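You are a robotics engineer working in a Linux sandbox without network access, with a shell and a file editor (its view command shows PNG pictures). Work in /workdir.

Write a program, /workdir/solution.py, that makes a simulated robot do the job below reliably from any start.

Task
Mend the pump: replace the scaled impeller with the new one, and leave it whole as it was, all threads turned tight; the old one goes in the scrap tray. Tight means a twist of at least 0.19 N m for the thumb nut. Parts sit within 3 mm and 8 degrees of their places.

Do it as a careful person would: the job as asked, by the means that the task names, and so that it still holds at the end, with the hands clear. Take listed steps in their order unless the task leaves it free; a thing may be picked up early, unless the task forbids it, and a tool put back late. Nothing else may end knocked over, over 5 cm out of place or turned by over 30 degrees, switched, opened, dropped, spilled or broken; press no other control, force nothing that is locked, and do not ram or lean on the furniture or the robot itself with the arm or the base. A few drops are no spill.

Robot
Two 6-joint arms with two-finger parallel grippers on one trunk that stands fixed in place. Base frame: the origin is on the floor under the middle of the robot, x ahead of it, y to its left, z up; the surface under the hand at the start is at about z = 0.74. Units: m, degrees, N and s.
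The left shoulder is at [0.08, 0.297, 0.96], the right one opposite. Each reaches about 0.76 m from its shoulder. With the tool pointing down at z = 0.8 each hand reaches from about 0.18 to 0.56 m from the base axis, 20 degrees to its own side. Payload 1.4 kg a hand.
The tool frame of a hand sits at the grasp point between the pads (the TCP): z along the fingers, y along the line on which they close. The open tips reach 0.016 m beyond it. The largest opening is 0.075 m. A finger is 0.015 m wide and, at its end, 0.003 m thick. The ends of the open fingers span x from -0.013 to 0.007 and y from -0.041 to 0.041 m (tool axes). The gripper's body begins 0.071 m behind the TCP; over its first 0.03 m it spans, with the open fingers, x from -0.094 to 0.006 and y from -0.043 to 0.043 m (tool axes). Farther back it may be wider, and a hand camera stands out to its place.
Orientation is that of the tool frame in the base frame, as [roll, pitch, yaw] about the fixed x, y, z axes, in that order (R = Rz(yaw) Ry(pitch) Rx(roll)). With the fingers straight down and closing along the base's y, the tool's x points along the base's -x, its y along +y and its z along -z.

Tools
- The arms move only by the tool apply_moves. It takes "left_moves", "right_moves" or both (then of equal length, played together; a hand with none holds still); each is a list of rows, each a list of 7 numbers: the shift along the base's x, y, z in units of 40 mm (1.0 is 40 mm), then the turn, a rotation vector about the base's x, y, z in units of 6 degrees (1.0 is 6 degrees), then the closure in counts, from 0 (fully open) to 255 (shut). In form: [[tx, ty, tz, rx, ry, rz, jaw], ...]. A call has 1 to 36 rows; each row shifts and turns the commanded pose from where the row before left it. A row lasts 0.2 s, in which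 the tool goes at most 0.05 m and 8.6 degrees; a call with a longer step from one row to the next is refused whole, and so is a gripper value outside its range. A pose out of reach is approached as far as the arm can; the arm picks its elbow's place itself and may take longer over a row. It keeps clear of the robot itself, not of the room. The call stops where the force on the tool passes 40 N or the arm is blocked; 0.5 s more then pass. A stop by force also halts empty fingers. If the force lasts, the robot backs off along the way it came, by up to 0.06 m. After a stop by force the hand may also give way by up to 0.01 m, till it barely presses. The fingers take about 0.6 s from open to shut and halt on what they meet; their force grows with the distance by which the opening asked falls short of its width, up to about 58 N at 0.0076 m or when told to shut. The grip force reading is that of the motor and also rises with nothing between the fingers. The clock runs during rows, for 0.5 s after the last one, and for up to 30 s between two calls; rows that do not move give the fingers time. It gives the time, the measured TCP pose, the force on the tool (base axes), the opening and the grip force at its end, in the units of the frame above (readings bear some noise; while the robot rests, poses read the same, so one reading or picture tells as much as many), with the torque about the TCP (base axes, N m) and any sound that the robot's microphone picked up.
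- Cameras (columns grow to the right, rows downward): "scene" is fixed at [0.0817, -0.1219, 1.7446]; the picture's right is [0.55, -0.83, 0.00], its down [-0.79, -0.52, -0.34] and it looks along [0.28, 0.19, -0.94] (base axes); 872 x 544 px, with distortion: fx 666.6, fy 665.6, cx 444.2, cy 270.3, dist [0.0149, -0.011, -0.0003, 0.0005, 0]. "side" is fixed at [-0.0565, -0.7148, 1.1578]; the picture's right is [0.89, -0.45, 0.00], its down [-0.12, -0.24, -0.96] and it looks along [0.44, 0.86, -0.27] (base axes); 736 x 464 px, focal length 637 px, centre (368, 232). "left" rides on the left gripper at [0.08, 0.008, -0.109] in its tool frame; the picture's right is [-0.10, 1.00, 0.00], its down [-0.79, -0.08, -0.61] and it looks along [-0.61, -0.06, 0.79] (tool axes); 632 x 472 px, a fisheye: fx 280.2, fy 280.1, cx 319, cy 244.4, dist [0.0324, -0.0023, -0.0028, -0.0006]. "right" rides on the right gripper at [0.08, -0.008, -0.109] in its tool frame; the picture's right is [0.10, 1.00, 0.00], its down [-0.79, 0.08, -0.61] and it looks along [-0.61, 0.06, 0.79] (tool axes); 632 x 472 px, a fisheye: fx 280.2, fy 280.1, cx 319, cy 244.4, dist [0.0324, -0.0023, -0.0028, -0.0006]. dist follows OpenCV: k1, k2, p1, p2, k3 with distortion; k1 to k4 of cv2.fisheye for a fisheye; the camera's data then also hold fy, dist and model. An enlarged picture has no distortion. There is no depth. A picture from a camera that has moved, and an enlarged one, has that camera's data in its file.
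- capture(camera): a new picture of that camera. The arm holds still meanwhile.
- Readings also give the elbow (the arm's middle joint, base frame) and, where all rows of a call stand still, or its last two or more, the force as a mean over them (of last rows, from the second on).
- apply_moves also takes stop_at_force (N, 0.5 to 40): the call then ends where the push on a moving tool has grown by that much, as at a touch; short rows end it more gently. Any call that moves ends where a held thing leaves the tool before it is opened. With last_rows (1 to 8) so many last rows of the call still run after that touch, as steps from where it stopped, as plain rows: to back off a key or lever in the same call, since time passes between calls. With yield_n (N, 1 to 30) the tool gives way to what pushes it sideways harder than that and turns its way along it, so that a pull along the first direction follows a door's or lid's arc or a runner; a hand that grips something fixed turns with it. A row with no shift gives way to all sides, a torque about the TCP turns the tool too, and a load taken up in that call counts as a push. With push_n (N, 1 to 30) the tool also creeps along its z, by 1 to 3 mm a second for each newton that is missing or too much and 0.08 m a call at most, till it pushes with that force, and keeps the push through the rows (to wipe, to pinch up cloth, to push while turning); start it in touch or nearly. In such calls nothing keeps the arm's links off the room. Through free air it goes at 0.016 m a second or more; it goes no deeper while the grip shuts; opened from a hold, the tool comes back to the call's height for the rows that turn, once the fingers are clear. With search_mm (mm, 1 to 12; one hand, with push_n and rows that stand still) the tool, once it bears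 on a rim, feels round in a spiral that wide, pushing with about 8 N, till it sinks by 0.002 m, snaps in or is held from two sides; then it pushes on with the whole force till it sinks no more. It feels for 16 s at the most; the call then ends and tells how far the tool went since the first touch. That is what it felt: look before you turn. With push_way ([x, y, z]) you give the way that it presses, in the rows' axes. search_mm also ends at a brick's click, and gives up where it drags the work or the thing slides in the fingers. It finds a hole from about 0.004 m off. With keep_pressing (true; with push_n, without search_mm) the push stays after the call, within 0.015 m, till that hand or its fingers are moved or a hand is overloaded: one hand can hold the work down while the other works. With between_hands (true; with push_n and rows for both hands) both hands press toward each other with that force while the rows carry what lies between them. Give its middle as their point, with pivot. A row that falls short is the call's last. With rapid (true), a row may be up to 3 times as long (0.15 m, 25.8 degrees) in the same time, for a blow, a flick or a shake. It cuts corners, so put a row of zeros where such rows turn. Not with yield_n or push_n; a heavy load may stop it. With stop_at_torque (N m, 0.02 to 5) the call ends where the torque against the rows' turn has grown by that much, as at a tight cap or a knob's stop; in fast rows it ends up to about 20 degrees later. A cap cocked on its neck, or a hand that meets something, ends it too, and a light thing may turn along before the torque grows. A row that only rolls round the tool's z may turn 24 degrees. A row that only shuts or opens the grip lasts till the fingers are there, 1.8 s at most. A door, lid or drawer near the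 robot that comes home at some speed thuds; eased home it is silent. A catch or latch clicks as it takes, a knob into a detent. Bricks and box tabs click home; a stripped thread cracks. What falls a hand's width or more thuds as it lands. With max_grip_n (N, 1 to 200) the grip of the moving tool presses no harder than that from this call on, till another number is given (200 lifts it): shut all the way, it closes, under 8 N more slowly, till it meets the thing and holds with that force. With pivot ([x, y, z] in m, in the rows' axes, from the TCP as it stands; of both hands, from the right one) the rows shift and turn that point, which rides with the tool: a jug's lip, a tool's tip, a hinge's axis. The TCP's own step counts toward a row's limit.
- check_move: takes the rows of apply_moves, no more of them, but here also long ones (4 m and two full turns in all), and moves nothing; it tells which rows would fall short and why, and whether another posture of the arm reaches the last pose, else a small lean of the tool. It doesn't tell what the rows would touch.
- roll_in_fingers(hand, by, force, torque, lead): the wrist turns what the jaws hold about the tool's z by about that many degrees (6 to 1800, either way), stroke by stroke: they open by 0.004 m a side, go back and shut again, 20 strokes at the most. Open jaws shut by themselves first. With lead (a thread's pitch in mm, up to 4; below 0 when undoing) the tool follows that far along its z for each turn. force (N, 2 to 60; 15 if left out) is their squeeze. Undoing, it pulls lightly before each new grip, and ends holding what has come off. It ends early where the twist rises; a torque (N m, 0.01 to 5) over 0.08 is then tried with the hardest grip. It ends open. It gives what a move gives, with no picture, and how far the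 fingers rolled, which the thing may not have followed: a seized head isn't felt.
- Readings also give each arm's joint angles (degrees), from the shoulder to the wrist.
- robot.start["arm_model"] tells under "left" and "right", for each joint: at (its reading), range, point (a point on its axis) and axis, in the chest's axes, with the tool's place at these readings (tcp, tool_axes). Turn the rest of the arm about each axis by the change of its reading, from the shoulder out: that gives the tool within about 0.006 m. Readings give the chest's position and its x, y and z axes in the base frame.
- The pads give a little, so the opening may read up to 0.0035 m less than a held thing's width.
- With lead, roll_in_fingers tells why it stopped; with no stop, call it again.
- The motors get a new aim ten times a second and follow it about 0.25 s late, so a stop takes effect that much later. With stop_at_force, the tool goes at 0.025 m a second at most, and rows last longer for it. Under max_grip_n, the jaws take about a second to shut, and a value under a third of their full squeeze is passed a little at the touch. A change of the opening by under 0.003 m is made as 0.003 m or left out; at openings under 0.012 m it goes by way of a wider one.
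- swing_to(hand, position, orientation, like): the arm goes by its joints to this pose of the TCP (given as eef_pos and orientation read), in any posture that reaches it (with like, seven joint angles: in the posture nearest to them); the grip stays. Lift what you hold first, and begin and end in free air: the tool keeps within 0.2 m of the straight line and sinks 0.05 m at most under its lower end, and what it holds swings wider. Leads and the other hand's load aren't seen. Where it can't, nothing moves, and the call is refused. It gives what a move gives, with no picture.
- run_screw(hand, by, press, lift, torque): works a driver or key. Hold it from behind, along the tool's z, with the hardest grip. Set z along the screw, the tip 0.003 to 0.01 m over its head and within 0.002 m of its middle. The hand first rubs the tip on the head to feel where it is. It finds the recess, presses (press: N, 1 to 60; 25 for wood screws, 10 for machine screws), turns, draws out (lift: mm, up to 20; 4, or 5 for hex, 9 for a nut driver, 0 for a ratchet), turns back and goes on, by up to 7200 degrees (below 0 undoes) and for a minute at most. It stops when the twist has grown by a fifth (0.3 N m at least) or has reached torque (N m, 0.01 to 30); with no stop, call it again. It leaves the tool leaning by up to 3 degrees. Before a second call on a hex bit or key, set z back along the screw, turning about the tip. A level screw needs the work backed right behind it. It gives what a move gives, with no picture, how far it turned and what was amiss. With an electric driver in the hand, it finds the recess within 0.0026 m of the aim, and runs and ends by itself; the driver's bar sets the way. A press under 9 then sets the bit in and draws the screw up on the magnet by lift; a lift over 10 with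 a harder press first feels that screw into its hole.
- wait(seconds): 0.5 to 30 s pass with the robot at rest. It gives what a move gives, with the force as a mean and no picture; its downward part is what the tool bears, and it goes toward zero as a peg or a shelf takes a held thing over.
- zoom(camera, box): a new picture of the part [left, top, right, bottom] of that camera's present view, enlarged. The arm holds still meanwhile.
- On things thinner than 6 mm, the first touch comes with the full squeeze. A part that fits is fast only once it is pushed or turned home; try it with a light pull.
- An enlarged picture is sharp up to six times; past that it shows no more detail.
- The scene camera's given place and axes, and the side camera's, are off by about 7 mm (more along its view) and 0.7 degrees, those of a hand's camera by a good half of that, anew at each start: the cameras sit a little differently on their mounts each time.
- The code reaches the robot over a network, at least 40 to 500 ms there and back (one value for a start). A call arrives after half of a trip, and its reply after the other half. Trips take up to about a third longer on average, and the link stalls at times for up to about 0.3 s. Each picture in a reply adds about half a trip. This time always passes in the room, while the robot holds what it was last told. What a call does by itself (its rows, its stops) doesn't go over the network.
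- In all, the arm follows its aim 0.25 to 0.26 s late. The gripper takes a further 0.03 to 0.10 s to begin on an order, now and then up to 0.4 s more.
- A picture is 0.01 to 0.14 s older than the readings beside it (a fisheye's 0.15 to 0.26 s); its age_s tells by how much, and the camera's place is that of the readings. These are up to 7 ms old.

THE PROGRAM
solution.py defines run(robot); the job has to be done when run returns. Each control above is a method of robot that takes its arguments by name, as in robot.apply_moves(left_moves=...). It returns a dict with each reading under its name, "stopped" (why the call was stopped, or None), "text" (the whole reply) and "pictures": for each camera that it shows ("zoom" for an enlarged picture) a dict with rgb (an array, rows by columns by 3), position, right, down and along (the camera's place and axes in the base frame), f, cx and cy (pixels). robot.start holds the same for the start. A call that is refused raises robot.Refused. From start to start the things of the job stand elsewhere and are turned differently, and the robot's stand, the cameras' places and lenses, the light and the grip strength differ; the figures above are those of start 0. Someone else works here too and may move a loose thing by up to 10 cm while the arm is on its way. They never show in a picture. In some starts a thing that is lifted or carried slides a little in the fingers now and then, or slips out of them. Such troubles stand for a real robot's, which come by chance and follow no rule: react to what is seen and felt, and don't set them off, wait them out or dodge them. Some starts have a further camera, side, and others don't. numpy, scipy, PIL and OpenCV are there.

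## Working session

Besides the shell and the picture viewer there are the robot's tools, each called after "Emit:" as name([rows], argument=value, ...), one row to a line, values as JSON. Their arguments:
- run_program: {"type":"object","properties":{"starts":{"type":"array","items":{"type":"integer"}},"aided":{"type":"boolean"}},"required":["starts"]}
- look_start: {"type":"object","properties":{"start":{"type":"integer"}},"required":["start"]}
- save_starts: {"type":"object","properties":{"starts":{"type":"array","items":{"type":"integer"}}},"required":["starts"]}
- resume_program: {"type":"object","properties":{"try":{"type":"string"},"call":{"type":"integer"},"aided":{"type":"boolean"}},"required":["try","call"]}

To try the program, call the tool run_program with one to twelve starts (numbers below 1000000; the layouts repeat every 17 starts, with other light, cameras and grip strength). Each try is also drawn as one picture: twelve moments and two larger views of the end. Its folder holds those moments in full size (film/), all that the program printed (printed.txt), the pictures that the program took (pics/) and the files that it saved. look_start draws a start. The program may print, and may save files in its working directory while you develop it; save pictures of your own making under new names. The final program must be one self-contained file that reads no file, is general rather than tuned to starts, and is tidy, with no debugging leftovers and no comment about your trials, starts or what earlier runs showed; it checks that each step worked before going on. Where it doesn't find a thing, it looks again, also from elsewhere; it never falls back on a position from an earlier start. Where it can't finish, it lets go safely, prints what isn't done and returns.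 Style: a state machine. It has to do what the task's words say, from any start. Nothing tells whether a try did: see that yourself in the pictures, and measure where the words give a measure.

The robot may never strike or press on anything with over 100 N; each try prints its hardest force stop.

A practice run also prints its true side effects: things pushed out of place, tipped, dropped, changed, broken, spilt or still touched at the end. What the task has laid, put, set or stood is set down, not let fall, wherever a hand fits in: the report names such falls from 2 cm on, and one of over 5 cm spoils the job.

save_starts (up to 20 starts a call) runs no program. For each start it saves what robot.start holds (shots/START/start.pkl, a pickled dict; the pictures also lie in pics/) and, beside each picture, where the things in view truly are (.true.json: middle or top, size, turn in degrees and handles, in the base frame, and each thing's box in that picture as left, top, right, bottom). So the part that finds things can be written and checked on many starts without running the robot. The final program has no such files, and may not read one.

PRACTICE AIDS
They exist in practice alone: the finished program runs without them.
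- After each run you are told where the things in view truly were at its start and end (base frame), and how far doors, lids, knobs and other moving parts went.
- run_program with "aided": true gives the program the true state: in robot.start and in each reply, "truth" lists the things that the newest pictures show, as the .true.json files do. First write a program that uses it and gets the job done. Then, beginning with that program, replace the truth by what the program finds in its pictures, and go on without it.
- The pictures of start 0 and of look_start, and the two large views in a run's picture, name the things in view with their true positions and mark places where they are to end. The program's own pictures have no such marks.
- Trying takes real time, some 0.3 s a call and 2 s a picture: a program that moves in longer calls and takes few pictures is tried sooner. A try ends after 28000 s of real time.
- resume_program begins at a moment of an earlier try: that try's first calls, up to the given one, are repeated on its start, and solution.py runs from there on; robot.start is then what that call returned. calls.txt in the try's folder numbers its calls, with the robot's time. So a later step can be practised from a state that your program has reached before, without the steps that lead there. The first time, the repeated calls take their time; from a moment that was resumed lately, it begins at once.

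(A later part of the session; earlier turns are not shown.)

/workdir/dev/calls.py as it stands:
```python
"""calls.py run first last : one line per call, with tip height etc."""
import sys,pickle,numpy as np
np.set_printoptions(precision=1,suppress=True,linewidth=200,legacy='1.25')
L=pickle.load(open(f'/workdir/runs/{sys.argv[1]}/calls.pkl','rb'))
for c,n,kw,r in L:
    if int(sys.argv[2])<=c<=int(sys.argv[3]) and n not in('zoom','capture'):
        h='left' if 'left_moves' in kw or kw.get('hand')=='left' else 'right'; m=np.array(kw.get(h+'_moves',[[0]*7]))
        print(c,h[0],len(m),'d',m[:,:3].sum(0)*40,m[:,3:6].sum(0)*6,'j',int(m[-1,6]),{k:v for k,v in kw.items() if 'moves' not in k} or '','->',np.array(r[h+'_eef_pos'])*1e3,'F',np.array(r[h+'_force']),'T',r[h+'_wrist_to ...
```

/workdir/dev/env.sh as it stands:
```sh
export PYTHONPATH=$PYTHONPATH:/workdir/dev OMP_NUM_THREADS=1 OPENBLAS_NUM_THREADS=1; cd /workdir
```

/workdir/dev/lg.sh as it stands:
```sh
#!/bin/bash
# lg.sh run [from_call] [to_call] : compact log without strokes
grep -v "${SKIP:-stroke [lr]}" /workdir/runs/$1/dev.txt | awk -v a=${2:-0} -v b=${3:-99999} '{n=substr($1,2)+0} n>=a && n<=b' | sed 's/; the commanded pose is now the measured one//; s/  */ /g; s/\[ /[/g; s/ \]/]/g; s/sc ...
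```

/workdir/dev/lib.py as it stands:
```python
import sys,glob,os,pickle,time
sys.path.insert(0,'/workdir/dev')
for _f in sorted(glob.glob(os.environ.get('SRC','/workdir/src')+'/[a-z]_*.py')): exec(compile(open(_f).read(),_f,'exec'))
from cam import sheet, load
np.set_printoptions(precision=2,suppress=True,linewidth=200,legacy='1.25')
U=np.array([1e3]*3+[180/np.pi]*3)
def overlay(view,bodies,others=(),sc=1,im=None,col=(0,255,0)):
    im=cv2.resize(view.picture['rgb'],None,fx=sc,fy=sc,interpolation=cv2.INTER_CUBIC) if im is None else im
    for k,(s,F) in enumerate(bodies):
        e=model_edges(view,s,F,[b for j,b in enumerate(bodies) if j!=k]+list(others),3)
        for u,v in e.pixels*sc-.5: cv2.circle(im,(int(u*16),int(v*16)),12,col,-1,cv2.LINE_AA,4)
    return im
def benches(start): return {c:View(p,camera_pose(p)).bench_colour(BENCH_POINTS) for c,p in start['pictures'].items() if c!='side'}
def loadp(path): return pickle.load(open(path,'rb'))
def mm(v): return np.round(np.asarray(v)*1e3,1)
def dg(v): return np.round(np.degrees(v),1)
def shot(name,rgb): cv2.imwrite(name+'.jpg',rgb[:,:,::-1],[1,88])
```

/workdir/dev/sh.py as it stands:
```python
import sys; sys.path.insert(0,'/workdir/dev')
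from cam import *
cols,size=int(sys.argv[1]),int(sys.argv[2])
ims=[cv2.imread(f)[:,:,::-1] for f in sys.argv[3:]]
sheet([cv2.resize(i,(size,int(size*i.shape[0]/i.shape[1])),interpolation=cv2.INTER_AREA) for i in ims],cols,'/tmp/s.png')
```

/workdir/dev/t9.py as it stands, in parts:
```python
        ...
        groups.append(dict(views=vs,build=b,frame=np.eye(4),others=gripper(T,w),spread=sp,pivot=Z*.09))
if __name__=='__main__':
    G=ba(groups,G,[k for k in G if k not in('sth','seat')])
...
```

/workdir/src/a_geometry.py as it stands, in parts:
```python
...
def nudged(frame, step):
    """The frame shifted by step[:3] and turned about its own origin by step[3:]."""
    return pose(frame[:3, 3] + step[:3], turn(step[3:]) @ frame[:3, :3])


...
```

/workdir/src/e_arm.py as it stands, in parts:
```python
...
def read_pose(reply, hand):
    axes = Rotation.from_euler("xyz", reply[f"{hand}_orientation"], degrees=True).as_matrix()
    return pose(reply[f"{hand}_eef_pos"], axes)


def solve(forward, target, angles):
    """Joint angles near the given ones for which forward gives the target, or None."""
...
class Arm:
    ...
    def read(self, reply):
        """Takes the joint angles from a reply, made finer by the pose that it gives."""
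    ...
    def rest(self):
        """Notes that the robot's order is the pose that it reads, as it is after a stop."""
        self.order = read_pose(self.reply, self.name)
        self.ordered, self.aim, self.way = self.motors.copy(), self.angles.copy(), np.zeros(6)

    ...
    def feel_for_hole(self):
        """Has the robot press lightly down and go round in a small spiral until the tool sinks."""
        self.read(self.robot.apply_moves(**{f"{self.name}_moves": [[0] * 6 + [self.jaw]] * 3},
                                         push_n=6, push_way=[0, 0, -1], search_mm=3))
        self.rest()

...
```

```bash
cd /workdir; . dev/env.sh
cat > dev/lag.py <<'E'
from lib import *
def lags(run,h,upto=99999):
    L=loadp(f'/workdir/runs/{run}/calls.pkl'); start=loadp(f"/workdir/shots/{int(run.split('start')[1])%17}/start.pkl")
    a=Arm(type('R',(),dict(start=start)),h); cmd=None; out=[]
    first=L[0][3] if h+'_eef_pos' in L[0][3] else None
    cmd=read_pose(start,h); qc=a.motors.copy()
    for c,n,kw,r in L:
        if c>upto: break
        rows=kw.get(h+'_moves'); 
        if rows:
            for row in rows:
                cmd=nudged(cmd,np.array(row[:6])*np.repeat([.04,6*DEG],3)); qc=solve(a.chain.forward,cmd,qc)
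                if qc is None: return out
        if h+'_eef_pos' not in r: continue
        a.read(r)
        if 'search_mm' in kw and rows and not r['stopped']: break
        if r.get('stopped'): cmd=read_pose(r,h); qc=a.motors.copy()
        out.append(dict(c=c,t=r['t'],moved=bool(rows),qc=qc.copy(),q=a.motors.copy(),F=np.array(r[h+'_force']),rapid=kw.get('rapid'),n=len(rows or []),w=a.width))
    return out
if __name__=='__main__':
  for run in ('024_start0','024_start1','024_start3','024_start7'):
    for h in('left','right'):
        O=[o for o in lags(run,h) if o['moved']]
        if len(O)<30: continue
        qc=np.degrees([o['qc'] for o in O]); q=np.degrees([o['q'] for o in O]); lag=qc-q; d=np.diff(q,axis=0,prepend=q[:1])
        ok=np.array([not o['rapid'] for o in O])
        s=''
        for j in range(6):
            up=lag[ok&(d[:,j]>1),j]; dn=lag[ok&(d[:,j]<-1),j]
            s+=f' j{j+1} f {(np.median(up)-np.median(dn))/2:.2f} b {(np.median(up)+np.median(dn))/2:+.2f} sd {(np.std(up)+np.std(dn))/2:.2f}|'
        print(run[4:],h[0],len(O),s)
E
python dev/lag.py; python - <<'E'
from lag import *
for o in lags('024_start7','right'):
    if 218<=o['c']<=235: print(o['c'],round(o['t'],1),int(o['moved']),np.round(np.degrees(o['qc']),2),np.round(np.degrees(o['qc']-o['q']),2),o['F'].round())
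E
```

```text
start0 l 304  j1 f 0.25 b -0.07 sd 0.34| j2 f 0.22 b +0.49 sd 0.77| j3 f 0.34 b +0.32 sd 0.70| j4 f 0.32 b -0.32 sd 0.62| j5 f 0.29 b -0.02 sd 0.34| j6 f 0.23 b +0.14 sd 0.39|
start1 l 121  j1 f 0.12 b -0.01 sd 0.18| j2 f 0.02 b +0.65 sd 0.28| j3 f 0.09 b -0.75 sd 0.49| j4 f 0.35 b +0.20 sd 0.21| j5 f 0.43 b +0.13 sd 0.15| j6 f 0.28 b +0.01 sd 0.45|
start1 r 393  j1 f 0.15 b +0.06 sd 0.18| j2 f 0.10 b +0.45 sd 0.55| j3 f 0.04 b -0.67 sd 0.66| j4 f 0.32 b +0.10 sd 0.39| j5 f 0.47 b +0.08 sd 0.18| j6 f 0.27 b -0.06 sd 0.44|
start3 l 43  j1 f 0.21 b +0.09 sd 0.18| j2 f 0.28 b +0.55 sd 0.88| j3 f 0.54 b -0.01 sd 0.65| j4 f 0.34 b -0.59 sd 0.59| j5 f 0.40 b -0.03 sd 0.13| j6 f 0.19 b +0.06 sd 0.11|
start3 r 132  j1 f 0.18 b +0.03 sd 0.19| j2 f 0.07 b +0.57 sd 0.53| j3 f 0.41 b -0.32 sd 0.64| j4 f 0.45 b +0.15 sd 0.55| j5 f 0.38 b -0.04 sd 0.24| j6 f 0.14 b +0.11 sd 0.31|
start7 r 127  j1 f 0.28 b -0.16 sd 0.21| j2 f 0.23 b +0.32 sd 0.70| j3 f 0.46 b +0.62 sd 0.94| j4 f 0.55 b -0.59 sd 0.75| j5 f 0.21 b -0.25 sd 0.16| j6 f 0.36 b +0.03 sd 0.28|
```

```bash
cd /workdir; . dev/env.sh; for r in 0 1 3 7; do echo == $r; dev/lg.sh 024_start$r | grep -E "STEP.*(FIT|START)|align|feel|insert|hold" | awk '/STEP/{p=1} p' | sed 's/ yaw -*[0-9.]* rel/ rel/; s/ tilt.*//; s/ n [0-9]*//; s/ tip.*//' | head -$([ $r = 7 ] && echo 16 || echo 36) | cut -c1-110; done
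```

```text
== 0
c192 STEP 25 FIT_NEW cpu 61
c201 hold 0.91 [2.6 2.2 123.5] lean 0.3 rel [-1.2 0. 9.1] TRUE [3. 2. 122.]
c206 hold 0.90 [0.4 2.4 105.5] lean 0.4 rel [-1.2 0. 9.1] TRUE [1. 2. 105.]
c210 hold 0.91 [-0.2 -0.6 108.5] lean 0.2 rel [-1.2 0. 9.1] TRUE [0. -1. 108.]
c214 align [0.8 -0.5 106.2] lean 0.3 yaw -0.5
c217 hold 0.91 [-0.2 0.2 102.3] lean 0.7 rel [-1.2 0. 9.] TRUE [0. 0. 101.]
c217 insert [-0.2 0.2 102.3] lean 0.7 yaw -0.4
c222 STEP 26 FIT_HOUSING cpu 68
c229 hold 0.94 [2.8 0.5 153.2] lean 1.2 rel [-1.1 -0. 6.1] TRUE [-12. 0. 152.]
c234 hold 0.93 [-0.8 1.6 129.5] lean 0.8 rel [-1.1 0. 6.1] TRUE [-14. 1. 128.]
c244 align [-0.2 -0.1 125.3] lean 0.7 yaw 0.3
c247 hold 0.92 [-0.4 0.4 122.8] lean 1.0 rel [-1.2 0. 6.1] TRUE [-13. 0. 121.]
c247 insert [-0.4 0.4 122.8] lean 1.0 yaw 0.5
c253 STEP 27 START_NUT cpu 72
c262 hold 1.00 [0.2 52.8 143.3] lean 0.5 rel [-4.1 -0. 11.9] TRUE [1. 56. 144.]
c267 hold 1.00 [1.5 54.6 132.2] lean 0.5 rel [-4.3 -0. 12.1] TRUE [2. 55. 132.]
c270 align [-0. 54. 127.4] lean 0.9 yaw -120.2
c273 hold 1.00 [-0.9 53.4 121.5] lean 0.1 rel [-4.2 -0. 12.1] TRUE [0. 54. 122.]
c273 insert [-0.9 53.4 121.5] lean 0.1 yaw -120.3
c325 STEP 29 START_NUT cpu 81
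c376 STEP 41 START_NUT cpu 91
c384 hold 1.00 [-0.5 -52.4 149.] lean 1.3 rel [-0.9 0.1 11.1] TRUE [-2. -51. 148.]
c389 hold 1.00 [-1.3 -52.9 129.7] lean 0.5 rel [-1. 0.1 11.2] TRUE [-1. -53. 130.]
c399 align [0.8 -53.3 130.7] lean 0.4 yaw 15.1
c401 feel [-0.1 -54.4 119.1] lean 0.9 yaw 14.9
c403 hold 1.00 [0. -53.6 121.6] lean 0.5 rel [-0.9 0. 11.1] TRUE [0. -54. 122.]
c403 insert [0. -53.6 121.6] lean 0.5 yaw 15.1
== 1
c151 STEP 7 FIT_NEW cpu 29
c157 STEP 10 FIT_NEW cpu 43
c164 hold 0.95 [-2.1 2.6 122.9] lean 0.3 rel [0.3 0. 12.7] TRUE [-2. 2. 122.]
c169 hold 0.96 [-0.4 2.5 112.4] lean 0.2 rel [0.4 -0. 12.5] TRUE [0. 3. 112.]
c171 align [1.3 1. 110.1] lean 0.8 yaw 89.8
c174 hold 0.97 [-0.3 -0.5 99.9] lean 1.0 rel [0.4 -0. 12.5] TRUE [0. 0. 99.]
c174 insert [-0.3 -0.5 99.9] lean 1.0 yaw 90.0
c179 STEP 11 FIT_HOUSING cpu 49
c186 hold 0.95 [-0.1 -1.9 151.5] lean 0.8 rel [0.2 0. 6.3] TRUE [-15. -1. 150.]
c191 hold 0.96 [-1.2 -0.5 128.5] lean 0.5 rel [0.2 0. 6.3] TRUE [-14. 0. 127.]
c200 align [0. -0.3 125.3] lean 0.4 yaw -0.1
c203 hold 0.96 [-0.8 -0.7 119.6] lean 1.1 rel [0.2 0. 6.3] TRUE [-14. 0. 118.]
c203 insert [-0.8 -0.7 119.6] lean 1.1 yaw -0.2
c209 STEP 12 START_NUT cpu 53
c216 hold 0.99 [1.4 50.4 146.5] lean 0.3 rel [0.2 0.1 9.8] TRUE [2. 50. 148.]
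c221 hold 0.99 [1.9 51. 134.6] lean 0.1 rel [0.3 0.1 9.9] TRUE [2. 50. 135.]
c233 align [0.5 54.5 128.2] lean 0.9 yaw -59.6
c235 feel [-0.4 56.3 121.2] lean 2.4 yaw -59.9
c237 hold 0.99 [0.4 55.3 121.3] lean 0.3 rel [0.1 0.1 9.7] TRUE [0. 54. 122.]
c237 insert [0.4 55.3 121.3] lean 0.3 yaw -60.2
c286 STEP 14 START_NUT cpu 62
c293 hold 1.00 [1.9 -52. 146.7] lean 0.6 rel [-1.8 0.1 9.3] TRUE [2. -53. 147.]
c298 hold 1.00 [-0.5 -53.2 130.6] lean 0.2 rel [-1.9 0.1 9.5] TRUE [-1. -55. 130.]
c301 align [0.4 -53.7 127.8] lean 0.5 yaw -44.3
c303 feel [1. -52.1 122.4] lean 0.9 yaw -43.4
c305 hold 1.00 [-0.1 -52.9 121.6] lean 0.4 rel [-2. 0.1 9.2] TRUE [0. -54. 122.]
c305 insert [-0.1 -52.9 121.6] lean 0.4 yaw -43.6
== 3
c176 STEP 9 FIT_NEW cpu 35
c184 hold 0.93 [-0.6 -1. 127.7] lean 0.7 rel [0.8 -0. 11.6] TRUE [-1. -1. 127.]
c189 hold 0.95 [1.1 0.2 113.3] lean 0.1 rel [0.8 -0. 11.5] TRUE [1. 1. 113.]
c201 align [-0.4 0.3 106.8] lean 0.3 yaw 89.8
c204 hold 0.93 [-0.1 0.2 101.4] lean 0.4 rel [0.8 -0.1 11.6] TRUE [0. 1. 101.]
c204 insert [-0.1 0.2 101.4] lean 0.4 yaw 89.9
c209 STEP 10 FIT_HOUSING cpu 41
c215 STEP 13 FIT_HOUSING cpu 75
c222 hold 0.96 [0.5 -2.8 153.7] lean 1.0 rel [1.7 0. 6.6] TRUE [-14. -2. 152.]
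c227 hold 0.97 [0.1 -3.4 128.8] lean 0.8 rel [1.7 0. 6.6] TRUE [-14. -3. 128.]
c234 align [-0.1 0.2 126.2] lean 0.0 yaw -0.2
c236 feel [0.1 1.5 77.4] lean 1.1 yaw -1.0
c238 hold 0.91 [0. 0.5 80.] lean 0.1 rel [1.8 0. 6.4] TRUE [-14. 1. 80.]
c238 insert [0. 0.5 80.] lean 0.1 yaw -0.7
c244 STEP 14 START_NUT cpu 79
c253 hold 0.99 [-3.5 46.2 146.6] lean 1.5 rel [4.6 0.1 7.4] TRUE [-6. 48. 147.]
c258 hold 0.99 [-5.4 53.7 130.5] lean 0.5 rel [4.9 0.1 6.8] TRUE [-6. 54. 130.]
c269 align [0.7 54.5 130.8] lean 1.2 yaw -75.1
c271 feel [5.3 57.2 124.2] lean 7.0 yaw -76.4
c273 hold 1.00 [6.2 57.2 126.8] lean 3.5 rel [4.9 0.1 6.8] TRUE [5. 57. 126.]
c277 hold 1.00 [-7.4 46.5 136.8] lean 2.4 rel [5.1 0. 6.6] TRUE [-8. 47. 136.]
c281 hold 1.00 [-1. 51.2 137.9] lean 0.3 rel [5.1 0. 6.4] TRUE [-1. 52. 138.]
c285 hold 1.00 [1.7 54.6 140.] lean 0.9 rel [5.2 0. 6.4] TRUE [1. 55. 140.]
c285 insert TROUBLE [1.7 54.6 140.] lean 0.9 yaw -75.1
c285 STEP 16 START_NUT cpu 87
c287 hold 1.00 [-0.5 53.1 155.3] lean 0.7 rel [5.2 0. 6.4] TRUE [0. 52. 154.]
c292 hold 1.00 [3.1 56.6 140.3] lean 0.9 rel [5.2 0. 6.3] TRUE [3. 57. 140.]
c296 hold 1.00 [4.6 57.8 139.3] lean 1.4 rel [5.2 0. 6.4] TRUE [4. 58. 139.]
c300 hold 1.00 [2.2 55.2 135.5] lean 0.6 rel [5.2 0. 6.4] TRUE [2. 55. 135.]
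c302 align [0.2 54.1 129.3] lean 0.4 yaw -74.4
c305 hold 1.00 [0.2 53.8 121.9] lean 0.4 rel [5.2 0. 6.2] TRUE [0. 54. 122.]
c305 insert [0.2 53.8 121.9] lean 0.4 yaw -74.4
c370 STEP 18 START_NUT cpu 97
c379 hold 0.99 [-12.1 -60.4 160.5] lean 5.0 rel [6.4 0.2 5.7] TRUE [-13. -61. 159.]
c384 hold 0.98 [-1.8 -54.8 135.2] lean 1.5 rel [6.4 0.2 5.7] TRUE [-1. -55. 135.]
c390 align [1.4 -53.5 134.4] lean 1.6 yaw -29.4
== 7
c148 STEP 7 FIT_NEW cpu 32
c156 hold 0.93 [2.2 2. 124.5] lean 0.4 rel [-0.5 -0. 12.3] TRUE [2. 2. 125.]
c161 hold 0.92 [2.8 -0.4 111.] lean 0.2 rel [-0.5 -0. 12.3] TRUE [2. 0. 110.]
c173 align [1.5 0.4 105.7] lean 0.2 yaw 90.0
c176 hold 0.95 [0.4 -0.1 101.5] lean 1.0 rel [-0.5 -0. 12.2] TRUE [0. 0. 101.]
c176 insert [0.4 -0.1 101.5] lean 1.0 yaw 89.7
c181 STEP 8 FIT_HOUSING cpu 38
c188 hold 0.97 [3. -1.2 148.3] lean 0.4 rel [1.3 0.1 6.8] TRUE [-11. -1. 148.]
c193 hold 0.97 [0.1 -2.4 131.4] lean 0.6 rel [1.3 0.1 6.8] TRUE [-13. -2. 130.]
c201 align [0.9 0.3 131.1] lean 0.1 yaw -0.2
c203 feel [-0.5 0. 77.9] lean 1.3 yaw -0.8
c205 hold 0.92 [0.3 0.3 80.3] lean 0.2 rel [1.3 0.1 6.6] TRUE [-13. 1. 80.]
c205 insert [0.3 0.3 80.3] lean 0.2 yaw -0.2
c211 STEP 9 START_NUT cpu 41
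c220 hold 1.00 [-3.9 49.3 146.2] lean 0.9 rel [3. 0.1 7.] TRUE [-4. 49. 146.]
c225 hold 1.00 [-0.6 52.9 132.9] lean 0.2 rel [3. 0.1 7.2] TRUE [-1. 53. 133.]
```

```bash
cd /workdir; . dev/env.sh; SKIP=zzz dev/lg.sh 024_start0 305 378 | sed 's/ drift.*tip/ tip/; s/ n [0-9]* / /' | cut -c1-130; python dev/calls.py 024_start0 326 342
```

```text
c306 stroke l z 116.5 grip 25 tz 0.09 net 0.01 tip [-1.7 53.6 121.4] yaw -107.5 p 15.0 w 25.2 F [-8. 2. 0.]
c308 stroke l z 116.3 grip 40 tz 0.16 net 0.08 tip [0.2 53.3 122.4] yaw -57.5 p 14.4 w 25.0 F [-10. 2. -1.]
c310 stroke l z 116.1 grip 40 tz 0.08 net 0.00 tip [0.2 54.9 120.3] yaw -57.3 p 13.7 w 24.5 F [0. -0. 0.]
c312 stroke l z 116.1 grip 40 tz 0.09 net 0.01 tip [0.7 52.8 121.2] yaw -57.4 p 14.5 w 24.7 F [-7. 1. -2.]
c314 stroke l z 116.1 grip 40 tz 0.25 net 0.17 tip [0.3 52.7 122.5] yaw -56.6 p 14.6 w 24.7 F [-2. -1. 0.]
c316 stroke l z 116.1 grip 45 tz 0.27 net 0.19 tip [-0. 52.8 122.2] yaw -55.9 p 14.7 w 24.7 F [-2. 0. 0.]
c318 stroke l z 116.1 grip 50 tz 0.32 net 0.24 tip [4.6 45.7 123.1] yaw -56.1 p 16.8 w 23.8 F [-2. -2. 0.]
c320 stroke l z 116.1 grip 55 tz 0.64 net 0.56 tip [0.2 52.6 120.2] yaw -54.0 p 14.4 w 24.7 F [-8. 0. -0.]
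c324 sight l True 0.82 [0.2 0.1 -0.8 -0. 0. 0.2]
c325 spot nut 0.92 [-0.4 53.9 115.5] lean 0.4 yaw -120.2 TRUE [0. 54. 116.] tilt 0 yaw -86.0
c325 STEP 29 START_NUT cpu 81
c327 spot nut 0.99 [-96.1 -159.1 0.2] lean 0.2 yaw -101.4 TRUE [-31. -179. 0.] tilt 0 yaw -44.0
c331 pick l nut TROUBLE tip [-95. -158.7 5.1] yaw -41.1 p 15.1 w 0.0 F [-2. 2. 1.] plan [-99.6 -157.2 6.8]
c331 PRINT START_NUT: the fingers did not close on the nut
c331 STEP 30 RECOVER cpu 82
c332 STEP 31 FIND_PARTS cpu 82
c335 find nut scene 0.91 [-30.6 -179. -0.1] lean 0.2 yaw 3.1 TRUE [-31. -179. 0.] tilt 0 yaw -44.0 cpu 1.1
c335 STEP 32 TIGHTEN_NUT cpu 84
c335 strokes left [15. -107.4 62.6] cpu 0.3
c337 sight l True 0.82 [1.2 2.2 1.5 0.2 -0.1 0.4]
c338 spot nut 0.98 [-0.2 53.7 115.3] lean 0.6 yaw -120.2 TRUE [0. 54. 116.] tilt 0 yaw -86.0
c342 !! stopped in row 6 (left hand): the held thing left the tool None
c342 STEP 33 RECOVER cpu 85
c343 STEP 34 TIGHTEN_NUT cpu 85
c343 strokes left [15. -107.4 62.6] cpu 0.3
c345 sight l True 0.81 [0.7 0.9 0.1 -0. -0. 0.1]
c346 spot nut 0.98 [0.2 53.6 115.9] lean 0.6 yaw -120.2 TRUE [0. 54. 116.] tilt 0 yaw -87.0
c350 !! stopped in row 6 (left hand): the held thing left the tool None
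c350 STEP 35 RECOVER cpu 86
c351 STEP 36 TIGHTEN_NUT cpu 86
c351 strokes left [15. -107.4 62.6] cpu 0.3
c353 sight l True 0.81 [-0.1 0.1 -0.4 -0. 0.1 0.1]
c354 spot nut 0.95 [0.4 54. 116.2] lean 0.7 yaw -120.2 TRUE [0. 54. 116.] tilt 0 yaw -87.0
c358 !! stopped in row 6 (left hand): the held thing left the tool None
c358 STEP 37 RECOVER cpu 88
c359 STEP 38 TIGHTEN_NUT cpu 88
c359 strokes left [15. -107.4 62.6] cpu 0.3
c361 sight l True 0.80 [-0.3 0.3 -0.5 0. 0.1 0.]
c362 spot nut 0.98 [-0. 53.7 115.3] lean 0.8 yaw -120.3 TRUE [0. 54. 116.] tilt 0 yaw -87.0
c365 !! stopped in row 6 (left hand): the held thing left the tool None
c365 STEP 39 RECOVER cpu 89
c366 STEP 40 TIGHTEN_NUT cpu 89
c366 strokes left [15. -107.4 62.6] cpu 0.3
c368 sight l True 0.80 [0.2 0.7 -0.1 0. 0.1 0.1]
c369 spot nut 0.94 [-0.2 53.8 115.3] lean 0.8 yaw -120.3 TRUE [0. 54. 116.] tilt 0 yaw -87.0
c372 stroke l z 116.1 grip 40 tz 0.39 net 0.30 tip [-0.4 53.6 119.7] yaw -55.3 p 14.9 w 25.0 F [-6. 0. -0.]
c375 sight l True 0.80 [0.6 1.1 -1.5 -0. 0.1 0.2]
c376 spot nut 0.98 [0. 53.7 115.3] lean 1.0 yaw -120.2 TRUE [0. 54. 116.] tilt 0 yaw -87.0
c376 STEP 41 START_NUT cpu 91
326 l 11 d [-109.4 -217.2 -125.4] [ -0.8   0.7 -22.6] j 125  -> [354.4 -81.5 817.3] F [-1.8  1.2  2.3] T -0.01 w 0.0379  
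328 l 2 d [ 10.9  -0.8 -34.2] [-0.5  0.   4. ] j 125  -> [360.  -81.6 777. ] F [-0.2  0.6 -0.2] T -0.09 w 0.0379  
329 l 1 d [ -2.2   2.8 -14.3] [0.3 0.3 0.1] j 125  -> [362.6 -84.2 768.6] F [ 0.6 -1.5  2.8] T 0.02 w 0.0379  
330 l 1 d [-0.3  0.4 -0.1] [ 0.1  0.1 -0. ] j 125  -> [361.7 -82.7 766.8] F [-0.2  0.   1.8] T -0.05 w 0.0379  
331 l 1 d [0. 0. 0.] [0. 0. 0.] j 255 {'max_grip_n': 200} -> [361.4 -82.1 765.9] F [-2.1  1.5  0.7] T -0.01 w 0.0  
332 l 1 d [0. 0. 0.] [0. 0. 0.] j 135 {'max_grip_n': 200} -> [360.6 -81.2 764. ] F [-2.7  3.6  1.4] T -0.02 w 0.035  
333 l 20 d [-121.   605.5  239.6] [-0.1  6.  84.7] j 135  -> [242.8 527.9 998.7] F [-3.  -6.2 -4.1] T 0.1 w 0.035  
336 l 13 d [ 219.3 -391.   -96.3] [  1.2  -4.2 -68. ] j 125  -> [464.5 140.1 911.8] F [2.6 0.1 2.2] T 0.07 w 0.0379  
339 l 2 d [ -2.   -0.4 -28.3] [-0.5  0.4  1.1] j 125  -> [461.6 140.3 879.9] F [0.6 0.3 2. ] T 0.0 w 0.0379  
340 l 3 d [1.2 0.6 4.1] [-1.9 -0.1 35.3] j 125 {'rapid': True} -> [458.5 139.4 878.7] F [-4.3  3.4 -0.6] T -0.1 w 0.0379  
341 l 1 d [3.4 6.2 1.7] [ 0.3  0.  -0.1] j 125  -> [462.2 142.3 880.4] F [-5.   1.8 -1.5] T 0.03 w 0.0379  
342 l 6 d [ 3.8 -1.8  1.1] [  5.2  -2.  -70. ] j 255 {'rapid': True, 'max_grip_n': 40} -> [477.  122.3 887.9] F [ 0.8 -0.4  0. ] T 0.01 w 0.0 stopped in row 6 (left hand): the held thing left the tool;  
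```

```bash
cd /workdir; . dev/env.sh
dev/lg.sh 024_start3 132 176 | cut -c1-150; python dev/calls.py 024_start3 137 170; dev/lg.sh 024_start3 209 215;  dev/lg.sh 024_start1 151 157; dev/lg.sh 024_start1 360 420 | head -12; ls runs/024_start1/ov | tail -3; ls runs/024_start1/ov | grep -E "^03[6-9]"; ls runs/024_start0/ov | grep -E "^01[4-9]" | tr '\n' ' '
```

```text
c132 spot housing 0.93 n 392 [-223.2 47.3 1.4] lean 0.4 yaw 30.6 TRUE [-234. 39. 0.] tilt 0 yaw 31.0
c132 STEP 6 SCRAP_OLD cpu 22
c135 sight l True 0.80 n 406 [-0.7 1. 0.5 0. -0.2 -0.1]
c136 spot scaled impeller 0.90 n 202 [-0.3 0.3 87.9] lean 0.1 yaw 0.2 TRUE [0. 0. 87.] tilt 0 yaw 0.0
c139 pick l scaled impeller True tip [-0.5 -0.5 103.] yaw -44.3 p 24.6 w 15.8 F [2. -2. 4.] plan [1. -1. 103.8]
c149 !! stopped in row 2 (left hand): the force on the tool passed its limit at 40 N (the readings are from after the stop) None
c149 STEP 7 RECOVER cpu 25
c150 let_go [0.4 0.9 95.7] lean 0.3 yaw 0.3 tip [-1.1 2.1 111.2] yaw -44.4 p 24.2 w 29.9 F [0. -2. -0.]
c152 sight l True 0.80 n 388 [-0.6 -0. -0.9 0. 0.1 -0.1]
c153 spot scaled impeller 0.88 n 199 [-0.5 0.4 94.] lean 0.4 yaw -0.0 TRUE [0. 0. 93.] tilt 0 yaw 0.0
c153 STEP 8 SCRAP_OLD cpu 27
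c155 sight l True 0.80 n 393 [-0.3 0.7 -0.6 0.1 0. 0.]
c156 spot scaled impeller 0.88 n 201 [-0.6 0.5 94.2] lean 0.5 yaw 0.0 TRUE [0. 0. 93.] tilt 0 yaw 0.0
c161 pick l scaled impeller True tip [0.4 -1.1 113.2] yaw -44.9 p 25.2 w 15.5 F [0. -1. 3.] plan [0.4 -0.5 110.9]
c167 pulled [-0.2 -0.4 158.3] lean 4.5 yaw 0.0 tip [0.1 -0.8 177.3] yaw -45.0 p 29.3 w 15.4 F [-1. 2. -4.]
c169 hold 0.89 n 166 [3.3 166. 49.2] lean 8.7 yaw 28.1 rel [2.4 -0. 15.4] TRUE [3. 164. 44.] tilt 9 yaw 28.0
c170 spot scrap tray 0.81 n 51 [-1.3 170.4 0.8] lean 0.4 yaw 87.9 TRUE [0. 168. 0.] tilt 0 yaw -2.0
c174 let_go [-0.5 170.8 3.3] lean 0.2 yaw 27.9 tip [1.2 169. 22.7] yaw -16.7 p 16.6 w 30.4 F [-1. 2. 2.]
c176 spot scaled impeller 0.90 n 171 [0.7 171.2 4.] lean 0.3 yaw 28.6 TRUE [2. 169. 4.] tilt 0 yaw 29.0
c176 STEP 9 FIT_NEW cpu 35
137 l 2 d [ -0.6   2.6 -53.8] [1.9 1.7 2. ] j 153  -> [452.  -57.9 873.6] F [-6.2  5.2  0.9] T 0.03 w 0.0302  
138 l 1 d [ 0.6 -0.3 -9.9] [-0.1 -0.3 -0.2] j 153  -> [451.7 -59.  864.4] F [-0.9  0.3  3. ] T -0.04 w 0.0302  
139 l 1 d [0. 0. 0.] [-0.  0. -0.] j 255 {'max_grip_n': 200} -> [451.8 -59.3 864.2] F [ 1.5 -2.3  3.5] T 0.0 w 0.0158  
140 l 2 d [ 4.6 -0.3 41.4] [-2.4 -2.2 -0.2] j 255  -> [453.  -58.1 866.6] F [ 7.  -5.8 -7.4] T 0.07 w 0.0158  
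141 l 2 d [-0.   0.1 10.2] [-0.5 -0.5  0. ] j 255  -> [452.9 -58.  867.4] F [ 5.2 -5.8 -9.8] T -0.01 w 0.0158  
142 l 2 d [-0.2  0.2 10.2] [-0.5 -0.5  0. ] j 255  -> [453.3 -57.9 868.2] F [  5.7  -6.8 -13. ] T 0.0 w 0.0158  
143 l 2 d [-0.3  0.4 10.2] [-0.5 -0.5  0. ] j 255  -> [453.5 -57.7 868.7] F [  6.9  -6.8 -14.4] T 0.08 w 0.0158  
144 l 2 d [-0.5  0.5 10.2] [-0.5 -0.5  0. ] j 255  -> [453.5 -57.1 869.5] F [  7.6  -6.5 -17. ] T 0.04 w 0.0158  
145 l 2 d [-0.6  0.6 10.1] [-0.5 -0.5  0. ] j 255  -> [453.6 -56.5 870.5] F [  9.2  -8.9 -19.2] T 0.06 w 0.0158  
146 l 2 d [-0.8  0.8 10.1] [-0.5 -0.5  0. ] j 255  -> [452.5 -56.2 870.8] F [  4.7  -4.8 -24.1] T 0.06 w 0.0158  
147 l 2 d [-1.   0.9 10.1] [-0.5 -0.5  0. ] j 255  -> [452.7 -56.1 873.9] F [  4.8  -3.  -23.9] T 0.1 w 0.0158  
148 l 2 d [-1.1  1.1 10. ] [-0.5 -0.5  0. ] j 255  -> [453.1 -55.5 877.1] F [  8.4  -7.8 -25.9] T 0.08 w 0.0158  
149 l 2 d [-1.3  1.2 10. ] [-0.5 -0.5  0. ] j 255  -> [453.2 -57.7 872. ] F [-0.7  1.2  1.3] T -0.05 w 0.0158 stopped in row 2 (left hand): the force on the tool passed i 
150 l 1 d [ 0. -0. -0.] [-0.  0.  0.] j 153  -> [451.7 -56.1 872.3] F [ 0.  -1.5 -0.3] T 0.03 w 0.0299  
151 l 2 d [-1.2  2.  48.9] [ 0.2 -0.1 -0.6] j 153  -> [450.9 -54.1 916.1] F [-4.1  3.9 -4.3] T 0.02 w 0.0299  
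154 l 3 d [ 0.  -2.7 -3.9] [-0.9 -0.3 -0.8] j 153  -> [451.1 -56.2 915.4] F [ 7.5 -6.3  1. ] T 0.07 w 0.0299  
157 l 2 d [ -1.3  -1.7 -45. ] [1.  0.5 0.9] j 153  -> [451.3 -59.  883.5] F [ 3.  -1.4  2.8] T -0.07 w 0.0299  
158 l 1 d [  0.3  -0.2 -11.1] [-0.1 -0.1 -0. ] j 153  -> [452.5 -60.6 876.7] F [ 4.6 -1.9  1.7] T -0.08 w 0.0299  
159 l 1 d [-0.2  0.2 -0.6] [0. 0. 0.] j 153  -> [452.2 -60.3 875.8] F [ 1.1 -1.1  2.2] T -0.01 w 0.0299  
160 l 1 d [0. 0. 0.] [-0. -0.  0.] j 153  -> [452.2 -60.2 875.7] F [ 0.7 -1.4  3.1] T -0.03 w 0.0299  
161 l 1 d [0. 0. 0.] [-0. -0.  0.] j 255 {'max_grip_n': 200} -> [452.3 -60.  875.1] F [ 0.  -1.   2.9] T -0.04 w 0.0155  
162 l 2 d [ 4.2  0.1 42.5] [-2.3 -2.2 -0.2] j 255  -> [453.8 -58.1 877.6] F [  0.8  -1.8 -10.5] T 0.02 w 0.0155  
163 l 2 d [-0.   0.1 10.3] [-0.5 -0.5  0. ] j 255  -> [453.5 -58.3 878.1] F [  1.9  -1.1 -11.8] T -0.05 w 0.0155  
164 l 2 d [-0.2  0.3 10.3] [-0.5 -0.5  0. ] j 255  -> [453.9 -57.9 879. ] F [  4.   -3.8 -14.8] T -0.03 w 0.0155  
165 l 2 d [-0.4  0.4 10.3] [-0.5 -0.5  0. ] j 255  -> [453.8 -57.7 879.7] F [  3.9  -3.1 -17. ] T -0.05 w 0.0155  
166 l 2 d [-0.5  0.6 10.3] [-0.5 -0.5  0. ] j 255  -> [453.3 -57.4 880.1] F [ -0.9   0.4 -22.3] T -0.07 w 0.0154  
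167 l 2 d [-0.7  0.7 10.3] [-0.5 -0.5  0. ] j 255  -> [452.3 -55.5 938.9] F [-1.   1.5 -3.6] T 0.03 w 0.0154  
168 l 10 d [   0.8  162.  -140.2] [ 3.4  6.8 28.1] j 255  -> [456.5 104.4 827.3] F [2.  0.9 3.3] T -0.05 w 0.0154  
c209 spot new impeller 0.96 n 205 [0.4 0.1 87.2] lean 0.1 yaw 89.4 TRUE [0. 0. 87.] tilt 0 yaw -1.0
c209 STEP 10 FIT_HOUSING cpu 41
c211 spot housing TROUBLE 0.18 n 139 None TRUE [-229. -12. 0.] tilt 0 yaw 30.0
c211 pick r housing TROUBLE tip [-220.3 52. 88.9] yaw 60.8 p 15.2 w 43.8 F [1. -0. 3.] plan [-222. 49. 42.7]
c211 PRINT FIT_HOUSING: the housing is not where it was
c211 STEP 11 RECOVER cpu 71
c212 STEP 12 FIND_PARTS cpu 71
c215 find housing scene 0.99 n 361 [-216.8 -5.7 -0.4] lean 0.1 yaw 29.9 TRUE [-229. -12. 0.] tilt 0 yaw 30.0 cpu 3.1
c215 STEP 13 FIT_HOUSING cpu 75
c151 spot scaled impeller 0.90 n 197 [37. 149.1 5.9] lean 0.3 yaw -36.0 TRUE [37. 148. 4.] tilt 0 yaw -36.0
c151 STEP 7 FIT_NEW cpu 29
c153 spot new impeller TROUBLE 0.49 n 75 None TRUE [116. -224. 0.] tilt 0 yaw -5.0
c153 pick r new impeller TROUBLE tip [65. -195.6 65.6] yaw 40.4 p 15.3 w 29.8 F [3. -1. 3.] plan [62.5 -195.8 16.1]
c153 PRINT FIT_NEW: the new impeller is not where it was
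c153 STEP 8 RECOVER cpu 39
c154 STEP 9 FIND_PARTS cpu 39
c157 find new impeller scene 0.90 n 216 [116.1 -224.8 -0.7] lean 0.1 yaw 85.4 TRUE [116. -224. 0.] tilt 0 yaw -5.0 cpu 4.0
c157 STEP 10 FIT_NEW cpu 43
c360 spot nut 0.99 n 92 [0.2 54.7 115.6] lean 0.3 yaw -59.9 TRUE [0. 54. 116.] tilt 0 yaw -31.0
c360 STEP 17 INSPECT cpu 72
c360 STEP 18 FIND_PARTS cpu 72
c367 find scrap tray scene 0.67 n 107 None cpu 9.5
c368 find scaled impeller scene 0.90 n 234 [37.2 148.1 1.3] lean 0.2 yaw 54.3 TRUE [37. 148. 4.] tilt 0 yaw -36.0 cpu 3.3
c375 find scrap tray left 0.91 n 88 None TRUE [31. 147. 0.] tilt 0 yaw -20.0 cpu 9.1
c383 find scrap tray right 0.93 n 63 None TRUE [31. 147. 0.] tilt 0 yaw -20.0 cpu 9.8
c391 find scrap tray left 0.91 n 84 None TRUE [31. 147. 0.] tilt 0 yaw -20.0 cpu 9.8
c399 find scrap tray right 0.89 n 54 None TRUE [31. 147. 0.] tilt 0 yaw -20.0 cpu 9.1
c407 find scrap tray left 0.95 n 66 None TRUE [31. 147. 0.] tilt 0 yaw -20.0 cpu 10.1
c415 find scrap tray right 0.82 n 44 None TRUE [31. 147. 0.] tilt 0 yaw -20.0 cpu 7.2
c415 PRINT FIND_PARTS: a part is not to be seen
1389_find.jpg
1397_find.jpg
1405_find.jpg
0360_spot.jpg
0367_find.jpg
0368_find.jpg
0375_find.jpg
0383_find.jpg
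0391_find.jpg
0399_find.jpg
0149_hold.jpg 0150_spot.jpg 0153_find.jpg 0155_hold.jpg 0156_spot.jpg 0159_find.jpg 0161_hold.jpg 0162_spot.jpg 0165_find.jpg 0167_hold.jpg 0168_spot.jpg 0171_find.jpg 0173_hold.jpg 0174_spot.jpg 0177_find.jpg 0179_hold.jpg 0180_spot.jpg 0183_find.jpg 0185_hold.jpg 0186_spot.jpg 0192_spot.jpg 0194_spot.jpg 
```

```bash
cd /workdir; . dev/env.sh; dev/lg.sh 024_start0 149 192 | grep -E "tray" | cut -c1-140; python dev/sh.py 3 500 runs/024_start0/ov/0150_spot.jpg runs/024_start0/ov/0162_spot.jpg runs/024_start0/ov/0186_spot.jpg
```

```text
c150 spot scrap tray TROUBLE 0.58 n 84 None TRUE [0. 168. 0.] tilt 0 yaw -2.0
c150 PRINT SCRAP_OLD: the scrap tray is not where it was
c153 find scrap tray scene 0.93 n 87 [1.5 169.6 -0.5] lean 0.3 yaw 87.8 TRUE [0. 168. 0.] tilt 0 yaw -2.0 cpu 2.0
c156 spot scrap tray TROUBLE 0.62 n 89 None TRUE [0. 168. 0.] tilt 0 yaw -2.0
c156 PRINT SCRAP_OLD: the scrap tray is not where it was
c159 find scrap tray scene 0.93 n 87 [1.2 169.3 0.2] lean 0.3 yaw -2.1 TRUE [0. 168. 0.] tilt 0 yaw -2.0 cpu 2.1
c162 spot scrap tray TROUBLE 0.63 n 89 None TRUE [0. 168. 0.] tilt 0 yaw -2.0
c162 PRINT SCRAP_OLD: the scrap tray is not where it was
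c165 find scrap tray scene 0.90 n 87 [-1.4 167.3 0.8] lean 0.3 yaw -2.0 TRUE [0. 168. 0.] tilt 0 yaw -2.0 cpu 2.0
c168 spot scrap tray TROUBLE 0.60 n 89 None TRUE [0. 168. 0.] tilt 0 yaw -2.0
c168 PRINT SCRAP_OLD: the scrap tray is not where it was
c171 find scrap tray scene 0.90 n 87 [-1.5 167.3 0.8] lean 0.2 yaw -1.9 TRUE [0. 168. 0.] tilt 0 yaw -2.0 cpu 2.0
c174 spot scrap tray TROUBLE 0.55 n 92 None TRUE [0. 168. 0.] tilt 0 yaw -2.0
c174 PRINT SCRAP_OLD: the scrap tray is not where it was
c177 find scrap tray scene 0.94 n 87 [1.2 169.2 0.5] lean 0.3 yaw -2.2 TRUE [0. 168. 0.] tilt 0 yaw -2.0 cpu 2.2
c180 spot scrap tray TROUBLE 0.65 n 88 None TRUE [0. 168. 0.] tilt 0 yaw -2.0
c180 PRINT SCRAP_OLD: the scrap tray is not where it was
c183 find scrap tray scene 0.93 n 87 [1.2 169.4 0.1] lean 0.3 yaw -2.1 TRUE [0. 168. 0.] tilt 0 yaw -2.0 cpu 2.2
c186 spot scrap tray 0.73 n 65 [1.3 166.2 2.] lean 0.2 yaw -2.2 TRUE [0. 168. 0.] tilt 0 yaw -2.0
```

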